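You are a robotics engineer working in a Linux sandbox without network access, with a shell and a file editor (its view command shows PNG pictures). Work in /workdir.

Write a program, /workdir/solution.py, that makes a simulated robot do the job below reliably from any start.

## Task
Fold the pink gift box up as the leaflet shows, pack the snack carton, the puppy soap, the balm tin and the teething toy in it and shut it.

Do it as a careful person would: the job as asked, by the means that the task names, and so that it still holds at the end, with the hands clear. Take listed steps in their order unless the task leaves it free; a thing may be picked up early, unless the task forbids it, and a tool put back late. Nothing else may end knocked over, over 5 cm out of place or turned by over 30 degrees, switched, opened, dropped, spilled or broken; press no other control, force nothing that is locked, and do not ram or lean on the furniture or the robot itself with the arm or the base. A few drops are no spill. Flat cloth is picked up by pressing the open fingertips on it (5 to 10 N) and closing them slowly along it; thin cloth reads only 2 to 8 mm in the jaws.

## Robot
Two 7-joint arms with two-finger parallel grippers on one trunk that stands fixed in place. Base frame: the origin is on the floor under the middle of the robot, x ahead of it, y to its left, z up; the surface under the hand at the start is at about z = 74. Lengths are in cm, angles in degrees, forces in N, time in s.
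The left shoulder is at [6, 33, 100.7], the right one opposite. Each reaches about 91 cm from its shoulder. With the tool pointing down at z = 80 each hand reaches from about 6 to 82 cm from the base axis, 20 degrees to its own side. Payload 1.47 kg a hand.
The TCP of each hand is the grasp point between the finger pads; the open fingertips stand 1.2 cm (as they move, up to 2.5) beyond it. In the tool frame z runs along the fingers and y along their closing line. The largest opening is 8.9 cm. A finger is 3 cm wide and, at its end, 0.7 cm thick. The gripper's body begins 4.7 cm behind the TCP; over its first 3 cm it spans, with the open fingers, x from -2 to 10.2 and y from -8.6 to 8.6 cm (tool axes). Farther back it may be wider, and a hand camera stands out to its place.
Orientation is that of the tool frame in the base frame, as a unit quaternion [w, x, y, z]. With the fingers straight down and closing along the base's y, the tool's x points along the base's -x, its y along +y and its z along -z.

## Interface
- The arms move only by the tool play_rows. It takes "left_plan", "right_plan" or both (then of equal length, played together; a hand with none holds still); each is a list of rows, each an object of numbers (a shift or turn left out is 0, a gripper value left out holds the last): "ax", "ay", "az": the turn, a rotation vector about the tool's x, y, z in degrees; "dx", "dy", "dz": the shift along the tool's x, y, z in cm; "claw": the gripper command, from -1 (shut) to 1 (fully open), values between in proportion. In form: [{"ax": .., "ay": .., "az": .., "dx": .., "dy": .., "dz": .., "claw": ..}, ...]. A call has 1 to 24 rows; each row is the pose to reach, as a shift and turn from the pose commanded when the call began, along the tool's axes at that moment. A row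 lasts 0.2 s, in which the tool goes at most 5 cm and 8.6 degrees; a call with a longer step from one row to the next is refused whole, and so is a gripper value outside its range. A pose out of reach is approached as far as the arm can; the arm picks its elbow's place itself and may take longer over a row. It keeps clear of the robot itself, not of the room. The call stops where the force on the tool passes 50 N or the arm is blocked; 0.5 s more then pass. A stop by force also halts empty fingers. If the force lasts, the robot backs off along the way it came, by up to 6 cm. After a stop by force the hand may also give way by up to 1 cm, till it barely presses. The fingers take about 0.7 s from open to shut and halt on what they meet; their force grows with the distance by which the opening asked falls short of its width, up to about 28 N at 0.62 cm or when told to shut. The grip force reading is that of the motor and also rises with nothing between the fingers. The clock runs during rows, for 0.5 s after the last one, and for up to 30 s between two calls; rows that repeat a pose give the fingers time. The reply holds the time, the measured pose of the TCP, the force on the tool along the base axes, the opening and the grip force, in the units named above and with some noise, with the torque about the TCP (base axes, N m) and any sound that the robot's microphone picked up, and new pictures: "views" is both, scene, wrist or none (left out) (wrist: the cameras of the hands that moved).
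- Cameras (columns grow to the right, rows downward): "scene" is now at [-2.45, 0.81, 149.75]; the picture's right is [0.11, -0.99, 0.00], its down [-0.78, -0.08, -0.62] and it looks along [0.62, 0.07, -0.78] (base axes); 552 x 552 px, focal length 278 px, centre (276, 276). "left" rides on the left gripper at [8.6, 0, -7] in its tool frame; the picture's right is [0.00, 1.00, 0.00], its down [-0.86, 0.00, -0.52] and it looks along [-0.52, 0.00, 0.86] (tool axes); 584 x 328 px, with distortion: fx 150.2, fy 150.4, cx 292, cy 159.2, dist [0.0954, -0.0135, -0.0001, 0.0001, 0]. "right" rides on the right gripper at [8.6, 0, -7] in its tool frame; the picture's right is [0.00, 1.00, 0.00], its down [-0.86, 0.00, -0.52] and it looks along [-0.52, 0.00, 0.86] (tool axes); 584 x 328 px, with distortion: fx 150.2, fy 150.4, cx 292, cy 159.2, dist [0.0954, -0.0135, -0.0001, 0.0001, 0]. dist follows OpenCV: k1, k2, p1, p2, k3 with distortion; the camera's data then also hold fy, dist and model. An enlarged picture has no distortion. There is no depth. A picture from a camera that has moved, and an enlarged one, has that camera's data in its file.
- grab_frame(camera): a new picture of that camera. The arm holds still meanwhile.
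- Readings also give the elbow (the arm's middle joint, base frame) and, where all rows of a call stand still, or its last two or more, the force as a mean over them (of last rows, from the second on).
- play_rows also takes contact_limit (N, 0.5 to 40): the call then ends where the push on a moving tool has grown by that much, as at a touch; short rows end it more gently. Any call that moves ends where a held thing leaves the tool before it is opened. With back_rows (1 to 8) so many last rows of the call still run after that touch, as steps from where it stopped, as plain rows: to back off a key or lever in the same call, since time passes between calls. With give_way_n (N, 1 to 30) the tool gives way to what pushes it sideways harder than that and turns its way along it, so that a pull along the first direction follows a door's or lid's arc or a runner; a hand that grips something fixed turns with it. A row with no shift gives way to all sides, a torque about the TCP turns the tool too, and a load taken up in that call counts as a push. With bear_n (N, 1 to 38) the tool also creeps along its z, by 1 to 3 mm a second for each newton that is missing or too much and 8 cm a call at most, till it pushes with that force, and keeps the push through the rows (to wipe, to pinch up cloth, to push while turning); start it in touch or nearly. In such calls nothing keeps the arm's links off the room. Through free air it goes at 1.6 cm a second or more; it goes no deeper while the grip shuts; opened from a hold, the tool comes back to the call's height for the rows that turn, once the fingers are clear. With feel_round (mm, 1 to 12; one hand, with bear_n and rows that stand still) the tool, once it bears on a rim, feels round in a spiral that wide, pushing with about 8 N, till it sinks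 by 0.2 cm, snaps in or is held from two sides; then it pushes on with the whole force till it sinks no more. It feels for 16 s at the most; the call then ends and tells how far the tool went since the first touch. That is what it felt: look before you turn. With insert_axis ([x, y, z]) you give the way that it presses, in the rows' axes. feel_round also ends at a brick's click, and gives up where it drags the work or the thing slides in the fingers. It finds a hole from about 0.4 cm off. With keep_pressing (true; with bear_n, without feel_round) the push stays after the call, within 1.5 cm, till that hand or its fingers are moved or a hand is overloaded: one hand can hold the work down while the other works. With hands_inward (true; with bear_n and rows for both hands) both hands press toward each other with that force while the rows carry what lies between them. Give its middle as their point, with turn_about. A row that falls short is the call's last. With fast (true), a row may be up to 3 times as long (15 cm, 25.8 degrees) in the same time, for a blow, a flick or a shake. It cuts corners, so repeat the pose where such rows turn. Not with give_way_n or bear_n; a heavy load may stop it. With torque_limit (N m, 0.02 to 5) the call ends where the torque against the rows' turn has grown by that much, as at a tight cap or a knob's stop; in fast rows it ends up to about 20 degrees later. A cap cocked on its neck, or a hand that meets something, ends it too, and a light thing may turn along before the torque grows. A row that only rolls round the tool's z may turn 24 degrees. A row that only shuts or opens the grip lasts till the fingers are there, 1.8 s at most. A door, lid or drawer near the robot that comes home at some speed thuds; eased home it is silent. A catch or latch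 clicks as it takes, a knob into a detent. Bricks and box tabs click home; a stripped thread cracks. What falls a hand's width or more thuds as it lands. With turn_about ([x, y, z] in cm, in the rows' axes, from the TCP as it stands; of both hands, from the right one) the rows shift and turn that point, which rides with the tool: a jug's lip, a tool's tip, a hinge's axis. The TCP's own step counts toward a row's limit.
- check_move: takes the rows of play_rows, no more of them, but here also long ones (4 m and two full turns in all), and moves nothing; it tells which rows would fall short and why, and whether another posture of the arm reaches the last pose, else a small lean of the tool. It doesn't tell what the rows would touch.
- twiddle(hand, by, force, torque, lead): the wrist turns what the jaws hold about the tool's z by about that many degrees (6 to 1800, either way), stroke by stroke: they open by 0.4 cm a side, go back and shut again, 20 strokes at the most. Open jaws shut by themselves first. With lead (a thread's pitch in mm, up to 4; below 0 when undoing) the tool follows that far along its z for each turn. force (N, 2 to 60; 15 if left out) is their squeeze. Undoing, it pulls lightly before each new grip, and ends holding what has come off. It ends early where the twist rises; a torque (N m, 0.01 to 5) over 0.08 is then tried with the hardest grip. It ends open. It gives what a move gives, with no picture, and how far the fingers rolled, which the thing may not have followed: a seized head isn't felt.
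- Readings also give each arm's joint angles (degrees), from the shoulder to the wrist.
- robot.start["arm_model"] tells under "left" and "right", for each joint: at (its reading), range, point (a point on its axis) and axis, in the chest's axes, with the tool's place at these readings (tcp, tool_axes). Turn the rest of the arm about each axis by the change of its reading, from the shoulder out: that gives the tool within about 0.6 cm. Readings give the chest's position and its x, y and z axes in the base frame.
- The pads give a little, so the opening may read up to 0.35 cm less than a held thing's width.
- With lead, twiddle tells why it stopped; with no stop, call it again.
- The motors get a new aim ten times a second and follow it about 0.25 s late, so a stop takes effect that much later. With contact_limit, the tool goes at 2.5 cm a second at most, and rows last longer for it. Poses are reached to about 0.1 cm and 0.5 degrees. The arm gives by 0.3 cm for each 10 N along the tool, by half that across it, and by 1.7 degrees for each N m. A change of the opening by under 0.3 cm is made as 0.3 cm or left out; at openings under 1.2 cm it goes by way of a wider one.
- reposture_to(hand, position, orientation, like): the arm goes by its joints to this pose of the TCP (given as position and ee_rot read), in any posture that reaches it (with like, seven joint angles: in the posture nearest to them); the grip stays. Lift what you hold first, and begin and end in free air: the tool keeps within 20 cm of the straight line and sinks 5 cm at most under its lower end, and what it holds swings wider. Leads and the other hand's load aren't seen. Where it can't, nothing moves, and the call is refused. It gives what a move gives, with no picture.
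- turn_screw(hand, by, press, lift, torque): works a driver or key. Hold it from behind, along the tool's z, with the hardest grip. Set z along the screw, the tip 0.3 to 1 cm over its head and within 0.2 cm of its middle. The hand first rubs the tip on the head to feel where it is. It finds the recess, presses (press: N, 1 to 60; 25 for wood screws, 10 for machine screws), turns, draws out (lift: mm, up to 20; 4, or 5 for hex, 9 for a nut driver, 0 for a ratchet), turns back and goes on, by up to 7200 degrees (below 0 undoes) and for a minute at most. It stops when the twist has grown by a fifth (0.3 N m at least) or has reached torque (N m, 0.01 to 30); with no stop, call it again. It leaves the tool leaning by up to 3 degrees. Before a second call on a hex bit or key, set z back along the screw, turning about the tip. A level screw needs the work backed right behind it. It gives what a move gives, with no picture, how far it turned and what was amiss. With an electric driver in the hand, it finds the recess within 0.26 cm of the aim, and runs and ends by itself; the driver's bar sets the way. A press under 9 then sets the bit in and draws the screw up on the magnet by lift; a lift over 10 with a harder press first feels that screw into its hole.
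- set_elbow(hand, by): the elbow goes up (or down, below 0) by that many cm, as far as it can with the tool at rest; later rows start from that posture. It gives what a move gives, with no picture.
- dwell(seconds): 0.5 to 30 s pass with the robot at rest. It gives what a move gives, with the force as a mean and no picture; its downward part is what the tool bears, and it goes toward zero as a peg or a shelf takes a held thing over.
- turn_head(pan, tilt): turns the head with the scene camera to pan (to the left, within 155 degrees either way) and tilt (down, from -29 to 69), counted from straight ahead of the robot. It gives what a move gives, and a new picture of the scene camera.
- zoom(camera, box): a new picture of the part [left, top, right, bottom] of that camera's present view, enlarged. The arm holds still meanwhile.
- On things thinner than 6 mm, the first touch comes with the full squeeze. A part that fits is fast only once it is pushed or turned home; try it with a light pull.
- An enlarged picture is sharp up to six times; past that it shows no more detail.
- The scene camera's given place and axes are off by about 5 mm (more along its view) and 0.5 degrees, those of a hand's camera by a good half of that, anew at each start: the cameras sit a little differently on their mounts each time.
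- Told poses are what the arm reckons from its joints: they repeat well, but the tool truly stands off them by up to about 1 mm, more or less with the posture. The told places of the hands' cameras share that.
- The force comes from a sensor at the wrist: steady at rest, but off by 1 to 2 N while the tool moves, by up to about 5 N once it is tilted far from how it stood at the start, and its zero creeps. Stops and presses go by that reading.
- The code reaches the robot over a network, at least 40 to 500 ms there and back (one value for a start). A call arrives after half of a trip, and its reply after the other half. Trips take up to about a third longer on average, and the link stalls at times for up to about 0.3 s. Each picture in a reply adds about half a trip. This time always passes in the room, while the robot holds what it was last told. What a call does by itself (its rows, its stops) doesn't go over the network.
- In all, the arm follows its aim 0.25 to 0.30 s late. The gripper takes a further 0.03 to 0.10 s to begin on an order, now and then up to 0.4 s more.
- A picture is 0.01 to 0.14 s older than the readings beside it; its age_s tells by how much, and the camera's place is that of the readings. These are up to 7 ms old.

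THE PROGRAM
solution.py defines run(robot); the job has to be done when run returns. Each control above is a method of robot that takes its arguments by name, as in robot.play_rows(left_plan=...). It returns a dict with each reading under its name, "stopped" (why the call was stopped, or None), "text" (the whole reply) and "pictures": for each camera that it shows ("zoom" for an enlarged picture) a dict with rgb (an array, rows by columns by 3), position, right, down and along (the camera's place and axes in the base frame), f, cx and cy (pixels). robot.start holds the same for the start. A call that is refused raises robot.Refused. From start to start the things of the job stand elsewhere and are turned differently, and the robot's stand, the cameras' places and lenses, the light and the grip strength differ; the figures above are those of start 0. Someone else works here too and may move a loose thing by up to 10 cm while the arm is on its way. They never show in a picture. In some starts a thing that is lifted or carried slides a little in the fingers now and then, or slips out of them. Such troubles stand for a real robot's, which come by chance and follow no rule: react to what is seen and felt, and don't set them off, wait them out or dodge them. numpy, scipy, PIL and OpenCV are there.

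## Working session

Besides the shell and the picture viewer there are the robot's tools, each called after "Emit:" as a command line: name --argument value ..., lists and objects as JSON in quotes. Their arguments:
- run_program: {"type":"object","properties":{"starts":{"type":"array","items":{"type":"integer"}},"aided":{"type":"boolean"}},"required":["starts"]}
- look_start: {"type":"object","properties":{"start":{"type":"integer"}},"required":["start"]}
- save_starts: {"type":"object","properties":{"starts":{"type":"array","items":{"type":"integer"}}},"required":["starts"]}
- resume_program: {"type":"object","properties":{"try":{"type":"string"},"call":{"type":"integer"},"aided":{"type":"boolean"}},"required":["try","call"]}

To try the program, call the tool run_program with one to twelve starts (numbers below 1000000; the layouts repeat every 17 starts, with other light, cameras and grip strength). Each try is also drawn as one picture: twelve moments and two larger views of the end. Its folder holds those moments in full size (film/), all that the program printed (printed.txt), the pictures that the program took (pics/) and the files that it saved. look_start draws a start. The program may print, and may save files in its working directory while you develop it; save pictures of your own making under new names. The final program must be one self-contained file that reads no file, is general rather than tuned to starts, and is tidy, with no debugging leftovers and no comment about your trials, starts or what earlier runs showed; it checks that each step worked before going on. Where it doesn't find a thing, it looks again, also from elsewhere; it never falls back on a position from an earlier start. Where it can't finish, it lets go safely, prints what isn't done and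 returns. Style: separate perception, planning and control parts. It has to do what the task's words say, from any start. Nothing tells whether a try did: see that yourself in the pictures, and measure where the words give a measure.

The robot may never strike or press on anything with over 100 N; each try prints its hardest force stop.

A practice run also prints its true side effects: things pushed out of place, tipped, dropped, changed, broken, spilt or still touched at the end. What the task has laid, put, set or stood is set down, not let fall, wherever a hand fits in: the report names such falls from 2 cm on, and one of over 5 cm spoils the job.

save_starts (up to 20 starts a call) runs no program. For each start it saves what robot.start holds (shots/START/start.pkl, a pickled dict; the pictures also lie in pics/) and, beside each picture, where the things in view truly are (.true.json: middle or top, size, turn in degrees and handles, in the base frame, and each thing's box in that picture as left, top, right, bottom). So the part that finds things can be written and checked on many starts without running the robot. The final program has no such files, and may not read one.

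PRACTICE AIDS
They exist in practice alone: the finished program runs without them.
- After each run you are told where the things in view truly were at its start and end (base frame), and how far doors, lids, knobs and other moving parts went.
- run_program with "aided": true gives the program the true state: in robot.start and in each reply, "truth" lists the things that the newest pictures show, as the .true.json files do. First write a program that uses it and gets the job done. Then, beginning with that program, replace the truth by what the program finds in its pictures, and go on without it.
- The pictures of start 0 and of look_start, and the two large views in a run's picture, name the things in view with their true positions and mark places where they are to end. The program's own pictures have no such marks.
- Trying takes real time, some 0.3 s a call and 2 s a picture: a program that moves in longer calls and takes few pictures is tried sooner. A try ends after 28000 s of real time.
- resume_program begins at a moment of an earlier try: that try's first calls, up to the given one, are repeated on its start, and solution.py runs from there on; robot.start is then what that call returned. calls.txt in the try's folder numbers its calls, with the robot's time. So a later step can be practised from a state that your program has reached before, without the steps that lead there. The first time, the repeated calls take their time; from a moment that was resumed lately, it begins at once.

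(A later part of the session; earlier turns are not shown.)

View /workdir/tmp/m0.png

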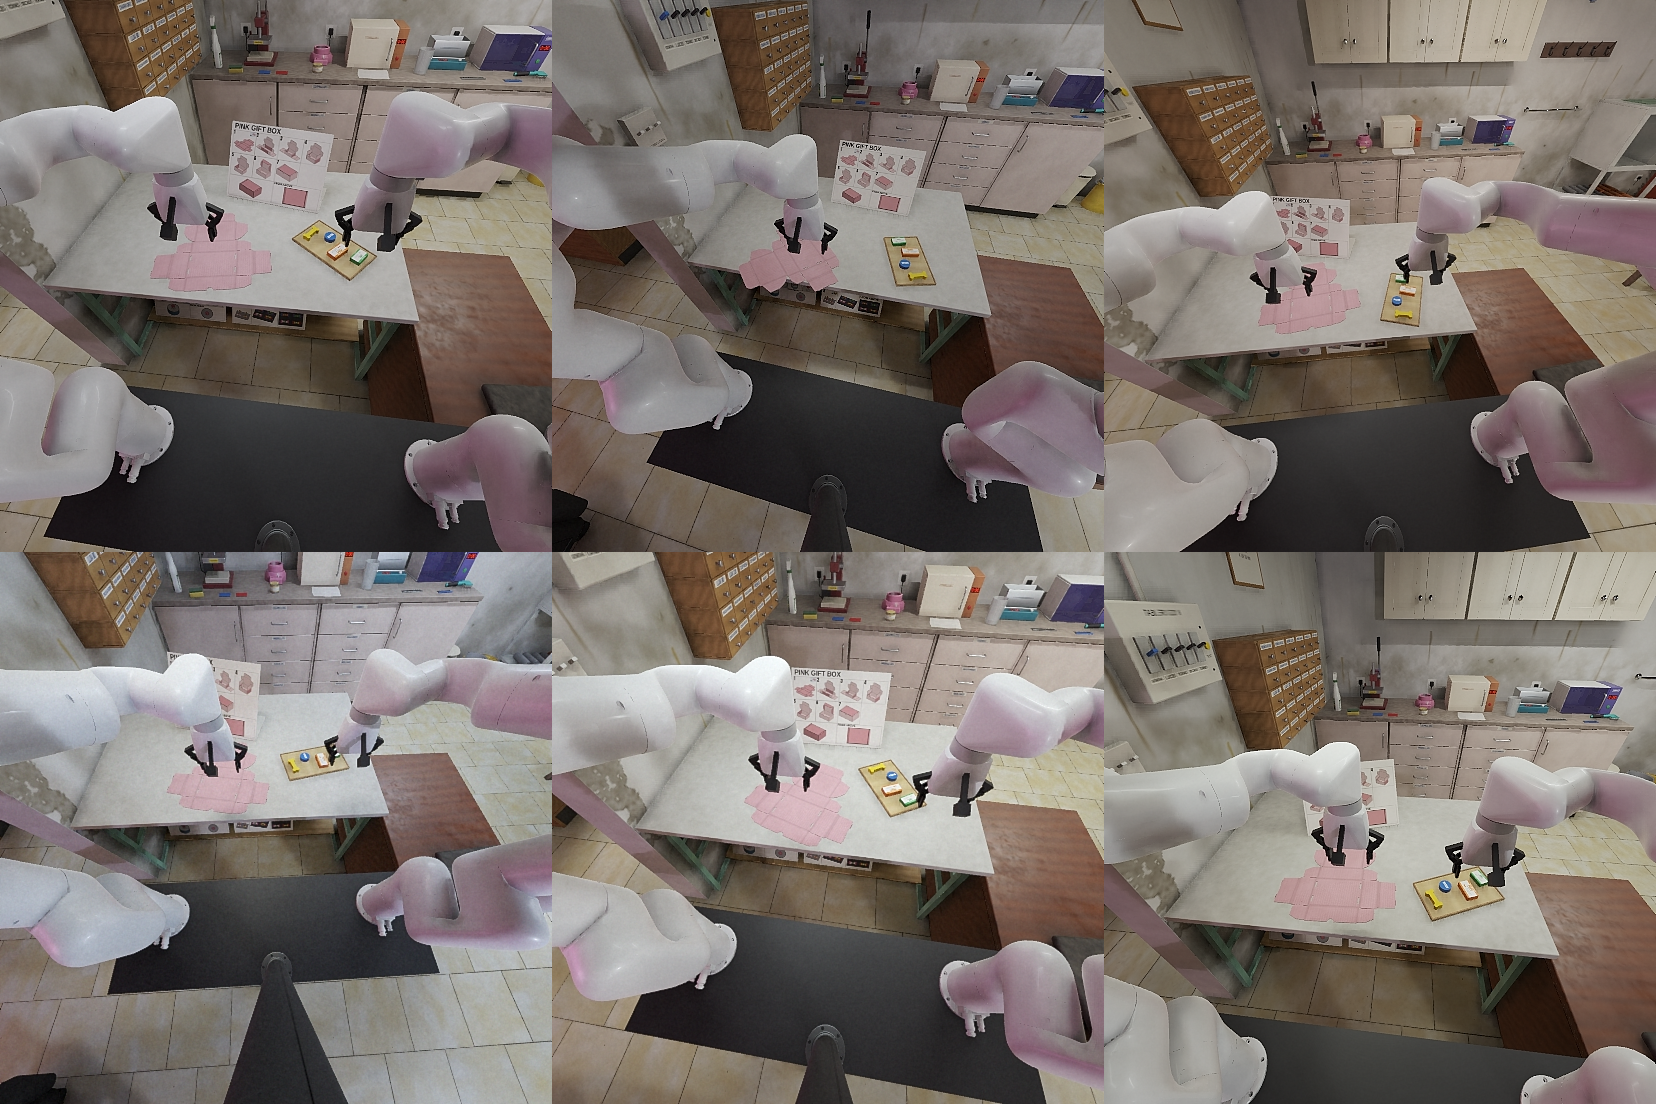

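View /workdir/tmp/m1.png

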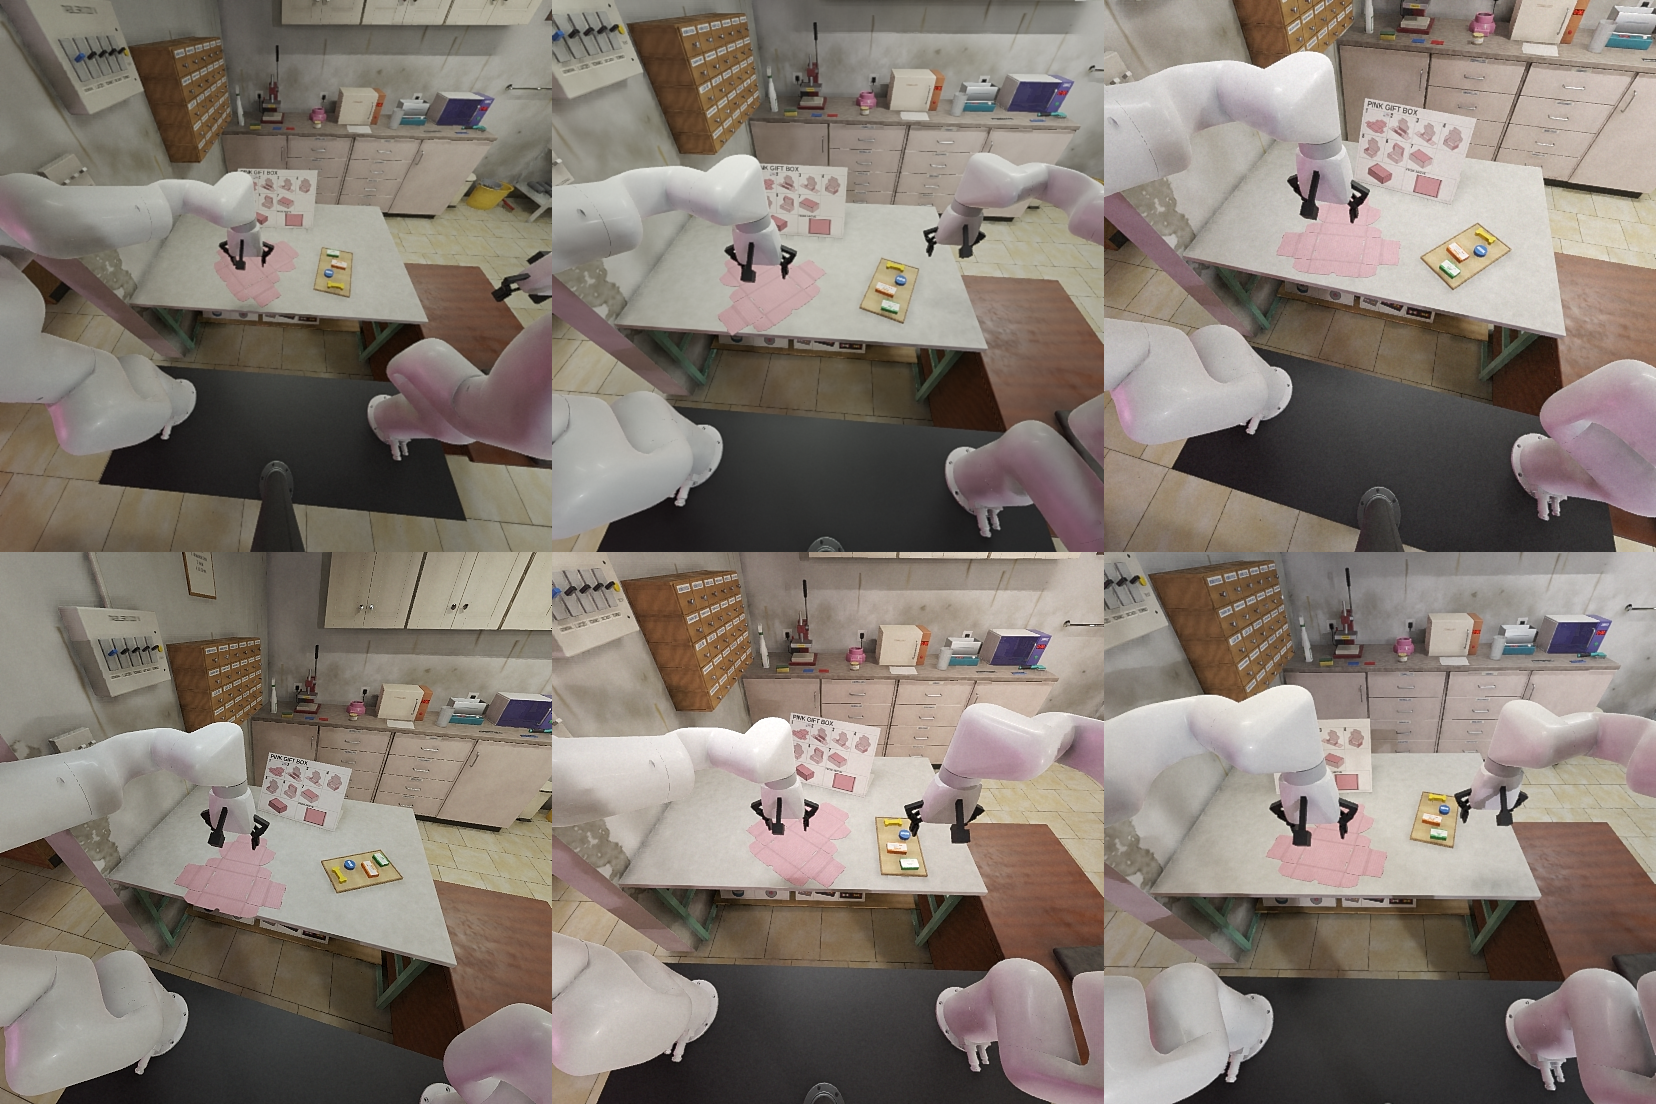

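View /workdir/tmp/m2.png

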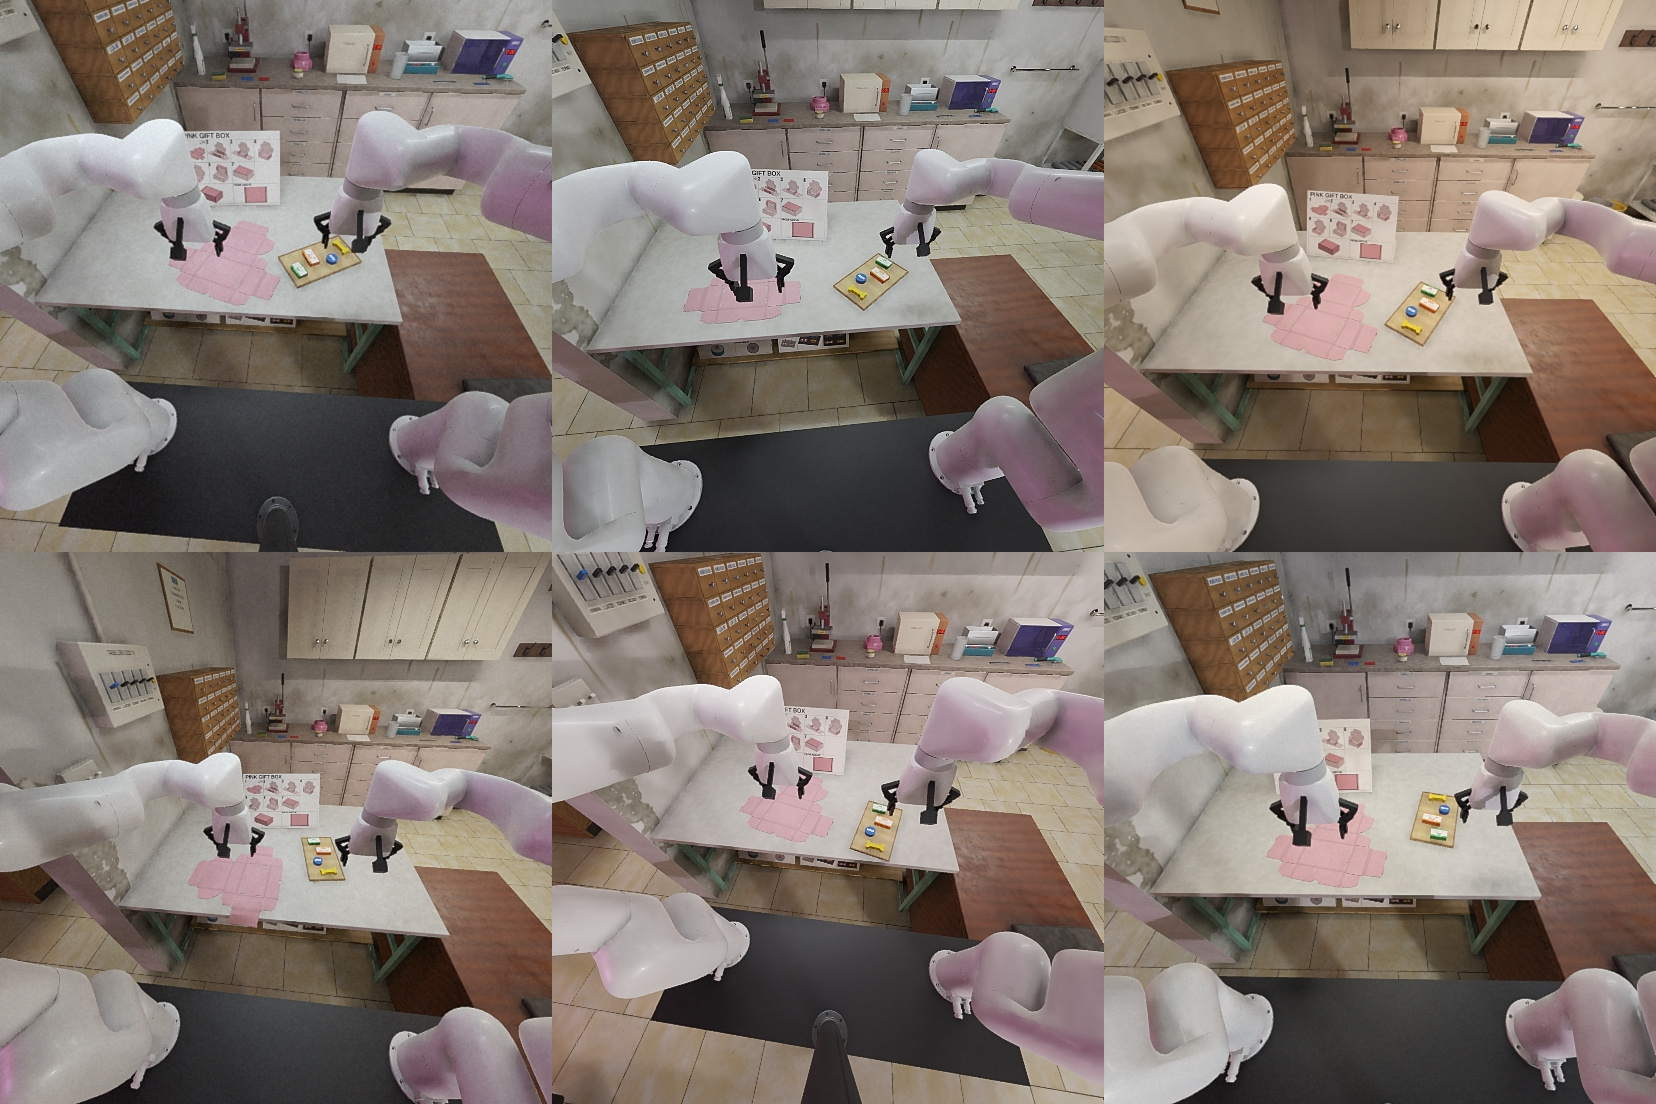

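```bash
cd /workdir && cat > solution.py <<'EOF'
import numpy as np, json
def run(robot):
    print(robot.start.get('truth'))
    print([m for m in dir(robot) if not m.startswith('_')])
    r=robot.zoom(camera='scene', box=[222,110,342,215])
    print(r['text'], {k:v for k,v in r['pictures']['zoom'].items() if k!='rgb'}, r['pictures']['zoom']['rgb'].shape)
    for b in ([226,118,286,168],[276,122,336,172],[224,150,284,205],[272,155,332,212]):
        robot.zoom(camera='scene', box=b)
    rows=[dict(dx=2.0*i,dy=3.0*i) for i in range(1,11)]
    r=robot.play_rows(left_plan=rows, views='scene')
    print(r['text'])
    print(json.dumps(r.get('truth')))
    robot.zoom(camera='scene', box=[140,180,280,320])
    robot.zoom(camera='scene', box=[205,230,280,300])
    robot.zoom(camera='scene', box=[180,195,260,255])
    robot.zoom(camera='scene', box=[285,205,380,290])
EOF
```

```text
(no output)
```

Emit:
run_program --starts '[0]' --aided true

```text
start 0: the program ran to its end; ended at 7 s after 10 calls; force stops 0; side effects: none; picture: runs/002_start0/film.png
truly, at the start (base frame, cm): pink gift box middle [60.6, 31.4, 74.1], turned -80.0 degrees; snack carton middle [70.1, -13.2, 75.8], turned 137.0 degrees; pink gift box inside top [61.0, 31.4, 74.3], turned -80.0 degrees; puppy soap middle [68.3, -20.8, 75.7], turned 144.0 degrees; balm tin middle [77.6, -10.6, 75.7], turned 140.0 degrees; teething toy middle [78.9, -3.3, 75.7], turned 145.0 degrees; pink gift box front wall middle [52.0, 29.8, 74.1], turned to 0.0 degrees (shut 90.0, open 0.0); pink gift box right front ear middle [54.0, 18.9, 74.1], turned to -0.0 degrees (shut 90.0, open 0.0); pink gift box left front ear middle [50.1, 40.8, 74.1], turned to -0.0 degrees (shut 90.0,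 open 0.0); pink gift box right outer wall middle [62.6, 19.8, 74.1], turned to -0.0 degrees (shut 90.0, open 0.0); pink gift box right wall top middle [63.2, 16.6, 74.1], turned to 0.0 degrees (shut 90.0, open 0.0); pink gift box left outer wall middle [58.6, 42.9, 74.1], turned to -0.0 degrees (shut 90.0, open 0.0); pink gift box right inner wall middle [63.8, 13.5, 74.1], turned to 0.0 degrees (shut 90.0, open 0.0); pink gift box left wall top middle [58.0, 46.1, 74.1], turned to 0.0 degrees (shut 90.0, open 0.0); pink gift box back wall middle [69.3, 32.9, 74.1], turned to -0.0 degrees (shut 90.0, open 0.0); pink gift box left inner wall middle [57.5, 49.3, 74.1], turned to 0.0 degrees (shut 90.0, open 0.0)
truly, at the end (base frame, cm): pink gift box middle [60.6, 31.4, 74.1], turned -80.0 degrees; snack carton middle [70.1, -13.2, 75.8], turned 137.0 degrees; pink gift box inside top [61.0, 31.4, 74.3], turned -80.0 degrees; puppy soap middle [68.3, -20.8, 75.7], turned 144.0 degrees; balm tin middle [77.6, -10.6, 75.7], turned 140.0 degrees; teething toy middle [78.9, -3.3, 75.7], turned 145.0 degrees; pink gift box left front ear middle [50.1, 40.8, 74.1], turned to -0.0 degrees (shut 90.0, open 0.0); gift goods board middle [73.2, -11.8, 74.6], turned 140.0 degrees; pink gift box left inner wall middle [57.5, 49.3, 74.1], turned to 0.0 degrees (shut 90.0, open 0.0)
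truly, parts that move: pink gift box front wall turns from 90 (shut) to 0 (open) degrees: 0 at the start, 0 to 0 on the way, 0 at the end; pink gift box right front ear turns from 90 (shut) to 0 (open) degrees: -0 at the start, -0 to -0 on the way, -0 at the end; pink gift box left front ear turns from 90 (shut) to 0 (open) degrees: -0 at the start, -0 to -0 on the way, -0 at the end; pink gift box right outer wall turns from 90 (shut) to 0 (open) degrees: -0 at the start, -0 to -0 on the way, -0 at the end; pink gift box right wall top turns from 90 (shut) to 0 (open) degrees: 0 at the start, 0 to 0 on the way, 0 at the end; pink gift box left outer wall turns from 90 (shut) to 0 (open) degrees: -0 at the start, -0 to -0 on the way, -0 at the end; pink gift box right inner wall turns from 90 (shut) to 0 (open) degrees: 0 at the start, 0 to 0 on the way, 0 at the end; pink gift box left wall top turns from 90 (shut) to 0 (open) degrees: 0 at the start, 0 to 0 on the way, 0 at the end
46.4, 74.1], 'now': 0.0, 'shut_open': [90.0, 0.0]}]
['Refused', 'start']
4.60 times; it has an f, cx and cy of its own {'position': array([ -2.45,   0.81, 149.75]), 'right': array([ 0.1047, -0.9945,  0.    ]), 'down': array([-0.7768, -0.0818, -0.6244]), 'along': array([ 0.6209,  0.0654, -0.7811]), 'f': 1279.3, 'cx': 248.4, 'cy': 798.1, 'age_s': 0.098} (552, 552, 3)
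t: 5.1
left_position: [24.71, 56.55, 103.98]
left_ee_rot: [0.002, 0.0, 1.0, 0.0]
left_ft_force: [0.2, 0.0, 0.1]
left_wrist_torque: [-0.01, 0.03, 0.0]
left_width: 8.89
left_gripper_force: 0.2
left_joint angles: [48.7, -85.4, -42.7, 129.3, -52.2, 120.9, -169.0]
left_elbow: [-10.39, 57.12, 106.91]
right_position: [44.02, -14.35, 106.37]
right_ee_rot: [0.001, 0.0, 1.0, 0.0]
right_ft_force: [-0.2, -0.1, 0.1]
right_wrist_torque: [0.0, -0.04, 0.0]
right_width: 8.89
right_gripper_force: 0.0
right_joint angles: [86.9, -19.3, -51.7, 112.3, -15.3, 80.3, -140.6]
right_elbow: [9.8, -39.8, 129.4]
left joints allow a turn about the tool's z of: [30.0, -360.0]
chest position: [-0.0, -0.0, 100.7]
chest axes: [[1.0, 0.0001, 0.0], [-0.0001, 1.0, 0.0], [0.0, 0.0, 1.0]]
head pan, tilt: [6.0, 51.4]
[{"name": "pink gift box", "centre": [60.6, 31.4, 74.1], "size": [17.6, 11.8, 0.3], "yaw": -80.0, "tilt": 0, "foot_top_z": [74.0, 74.3]}, {"name": "snack carton", "centre": [70.1, -13.2, 75.8], "size": [7.0, 4.2, 2.0], "yaw": 137.0, "tilt": 0, "foot_top_z": [74.8, 76.8]}, {"name": "pink gift box inside", "top": [61.0, 31.4, 74.3], "size": [13.2, 9.1], "yaw": -80.0}, {"name": "puppy soap", "centre": [68.3, -20.8, 75.7], "size": [6.0, 4.0, 1.9], "yaw": 144.0, "tilt": 0, "foot_top_z": [74.8, 76.7]}, {"name": "balm tin", "centre": [77.6, -10.6, 75.7], "size": [4.4, 4.4, 1.8], "yaw": 140.0, "tilt": 0, "foot_top_z": [74.8, 76.6]}, {"name": "teething toy", "centre": [78.9, -3.3, 75.7], "size": [7.0, 2.9, 1.8], "yaw": 145.0, "tilt": 0, "foot_top_z": [74.8, 76.6]}, {"name": "pink gift box left front ear", "centre": [50.1, 40.8, 74.1], "handles": [[50.2, 42.9, 74.1]], "moves": "turns", "axis": [0.98, 0.17, 0.0], "pivot": [50.4, 38.2, 74.1], "now": -0.0, "shut_open": [90.0, 0.0]}, {"name": "gift goods board",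 "centre": [73.2, -11.8, 74.6], "size": [16.0, 28.0, 1.2], "yaw": 140.0, "tilt": 0, "foot_top_z": [74.0, 75.2]}, {"name": "pink gift box left inner wall", "centre": [57.5, 49.3, 74.1], "handles": [[57.1, 51.3, 74.1]], "moves": "turns", "axis": [0.98, 0.17, 0.0], "pivot": [58.0, 46.4, 74.1], "now": 0.0, "shut_open": [90.0, 0.0]}]
```

```bash
cd /workdir && ls -R runs/002_start0 && cat runs/002_start0/calls.txt && cat > tmp/mont.py <<'EOF'
import sys
from PIL import Image
def mont(files,out,cols=3,size=None):
    ims=[Image.open(f).convert('RGB') for f in files]
    if size: ims=[i.resize((size,int(size*i.height/i.width)),Image.LANCZOS) for i in ims]
    w=max(i.width for i in ims);h=max(i.height for i in ims)
    rows=(len(ims)+cols-1)//cols
    W=Image.new('RGB',(w*cols,h*rows))
    for k,i in enumerate(ims): W.paste(i,(w*(k%cols),h*(k//cols)))
    W.save(out)
if __name__=='__main__':
    mont(sys.argv[4:],sys.argv[1],int(sys.argv[2]),int(sys.argv[3]) or None)
EOF
```

```text
runs/002_start0:
calls.txt
film
film.png
pics
printed.txt
solution.py

runs/002_start0/film:
00_0s.png
01_0s.png
02_0s.png
03_5s.png
04_5s.png
05_5s.png
06_5s.png
07_5s.png
08_5s.png
09_7s.png
10_7s.png
11_7s.png

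runs/002_start0/pics:
000_left.json
000_left.png
000_right.json
000_right.png
000_scene.json
000_scene.png
001_zoom.json
001_zoom.png
002_zoom.json
002_zoom.png
003_zoom.json
003_zoom.png
004_zoom.json
004_zoom.png
005_zoom.json
005_zoom.png
006_scene.json
006_scene.png
007_zoom.json
007_zoom.png
008_zoom.json
008_zoom.png
009_zoom.json
009_zoom.png
010_zoom.json
010_zoom.png
1 0.2 s zoom
2 0.6 s zoom
3 1.1 s zoom
4 1.5 s zoom
5 2.0 s zoom
6 5.1 s play_rows
7 5.5 s zoom
8 5.9 s zoom
9 6.5 s zoom
10 6.9 s zoom
```

```bash
cd /workdir && P=runs/002_start0/pics; python3 tmp/mont.py tmp/a.png 2 900 $P/002_zoom.png $P/003_zoom.png $P/004_zoom.png $P/005_zoom.png;  python3 tmp/mont.py tmp/b.png 2 800 $P/007_zoom.png $P/008_zoom.png $P/009_zoom.png $P/010_zoom.png
```

```text
(no output)
```

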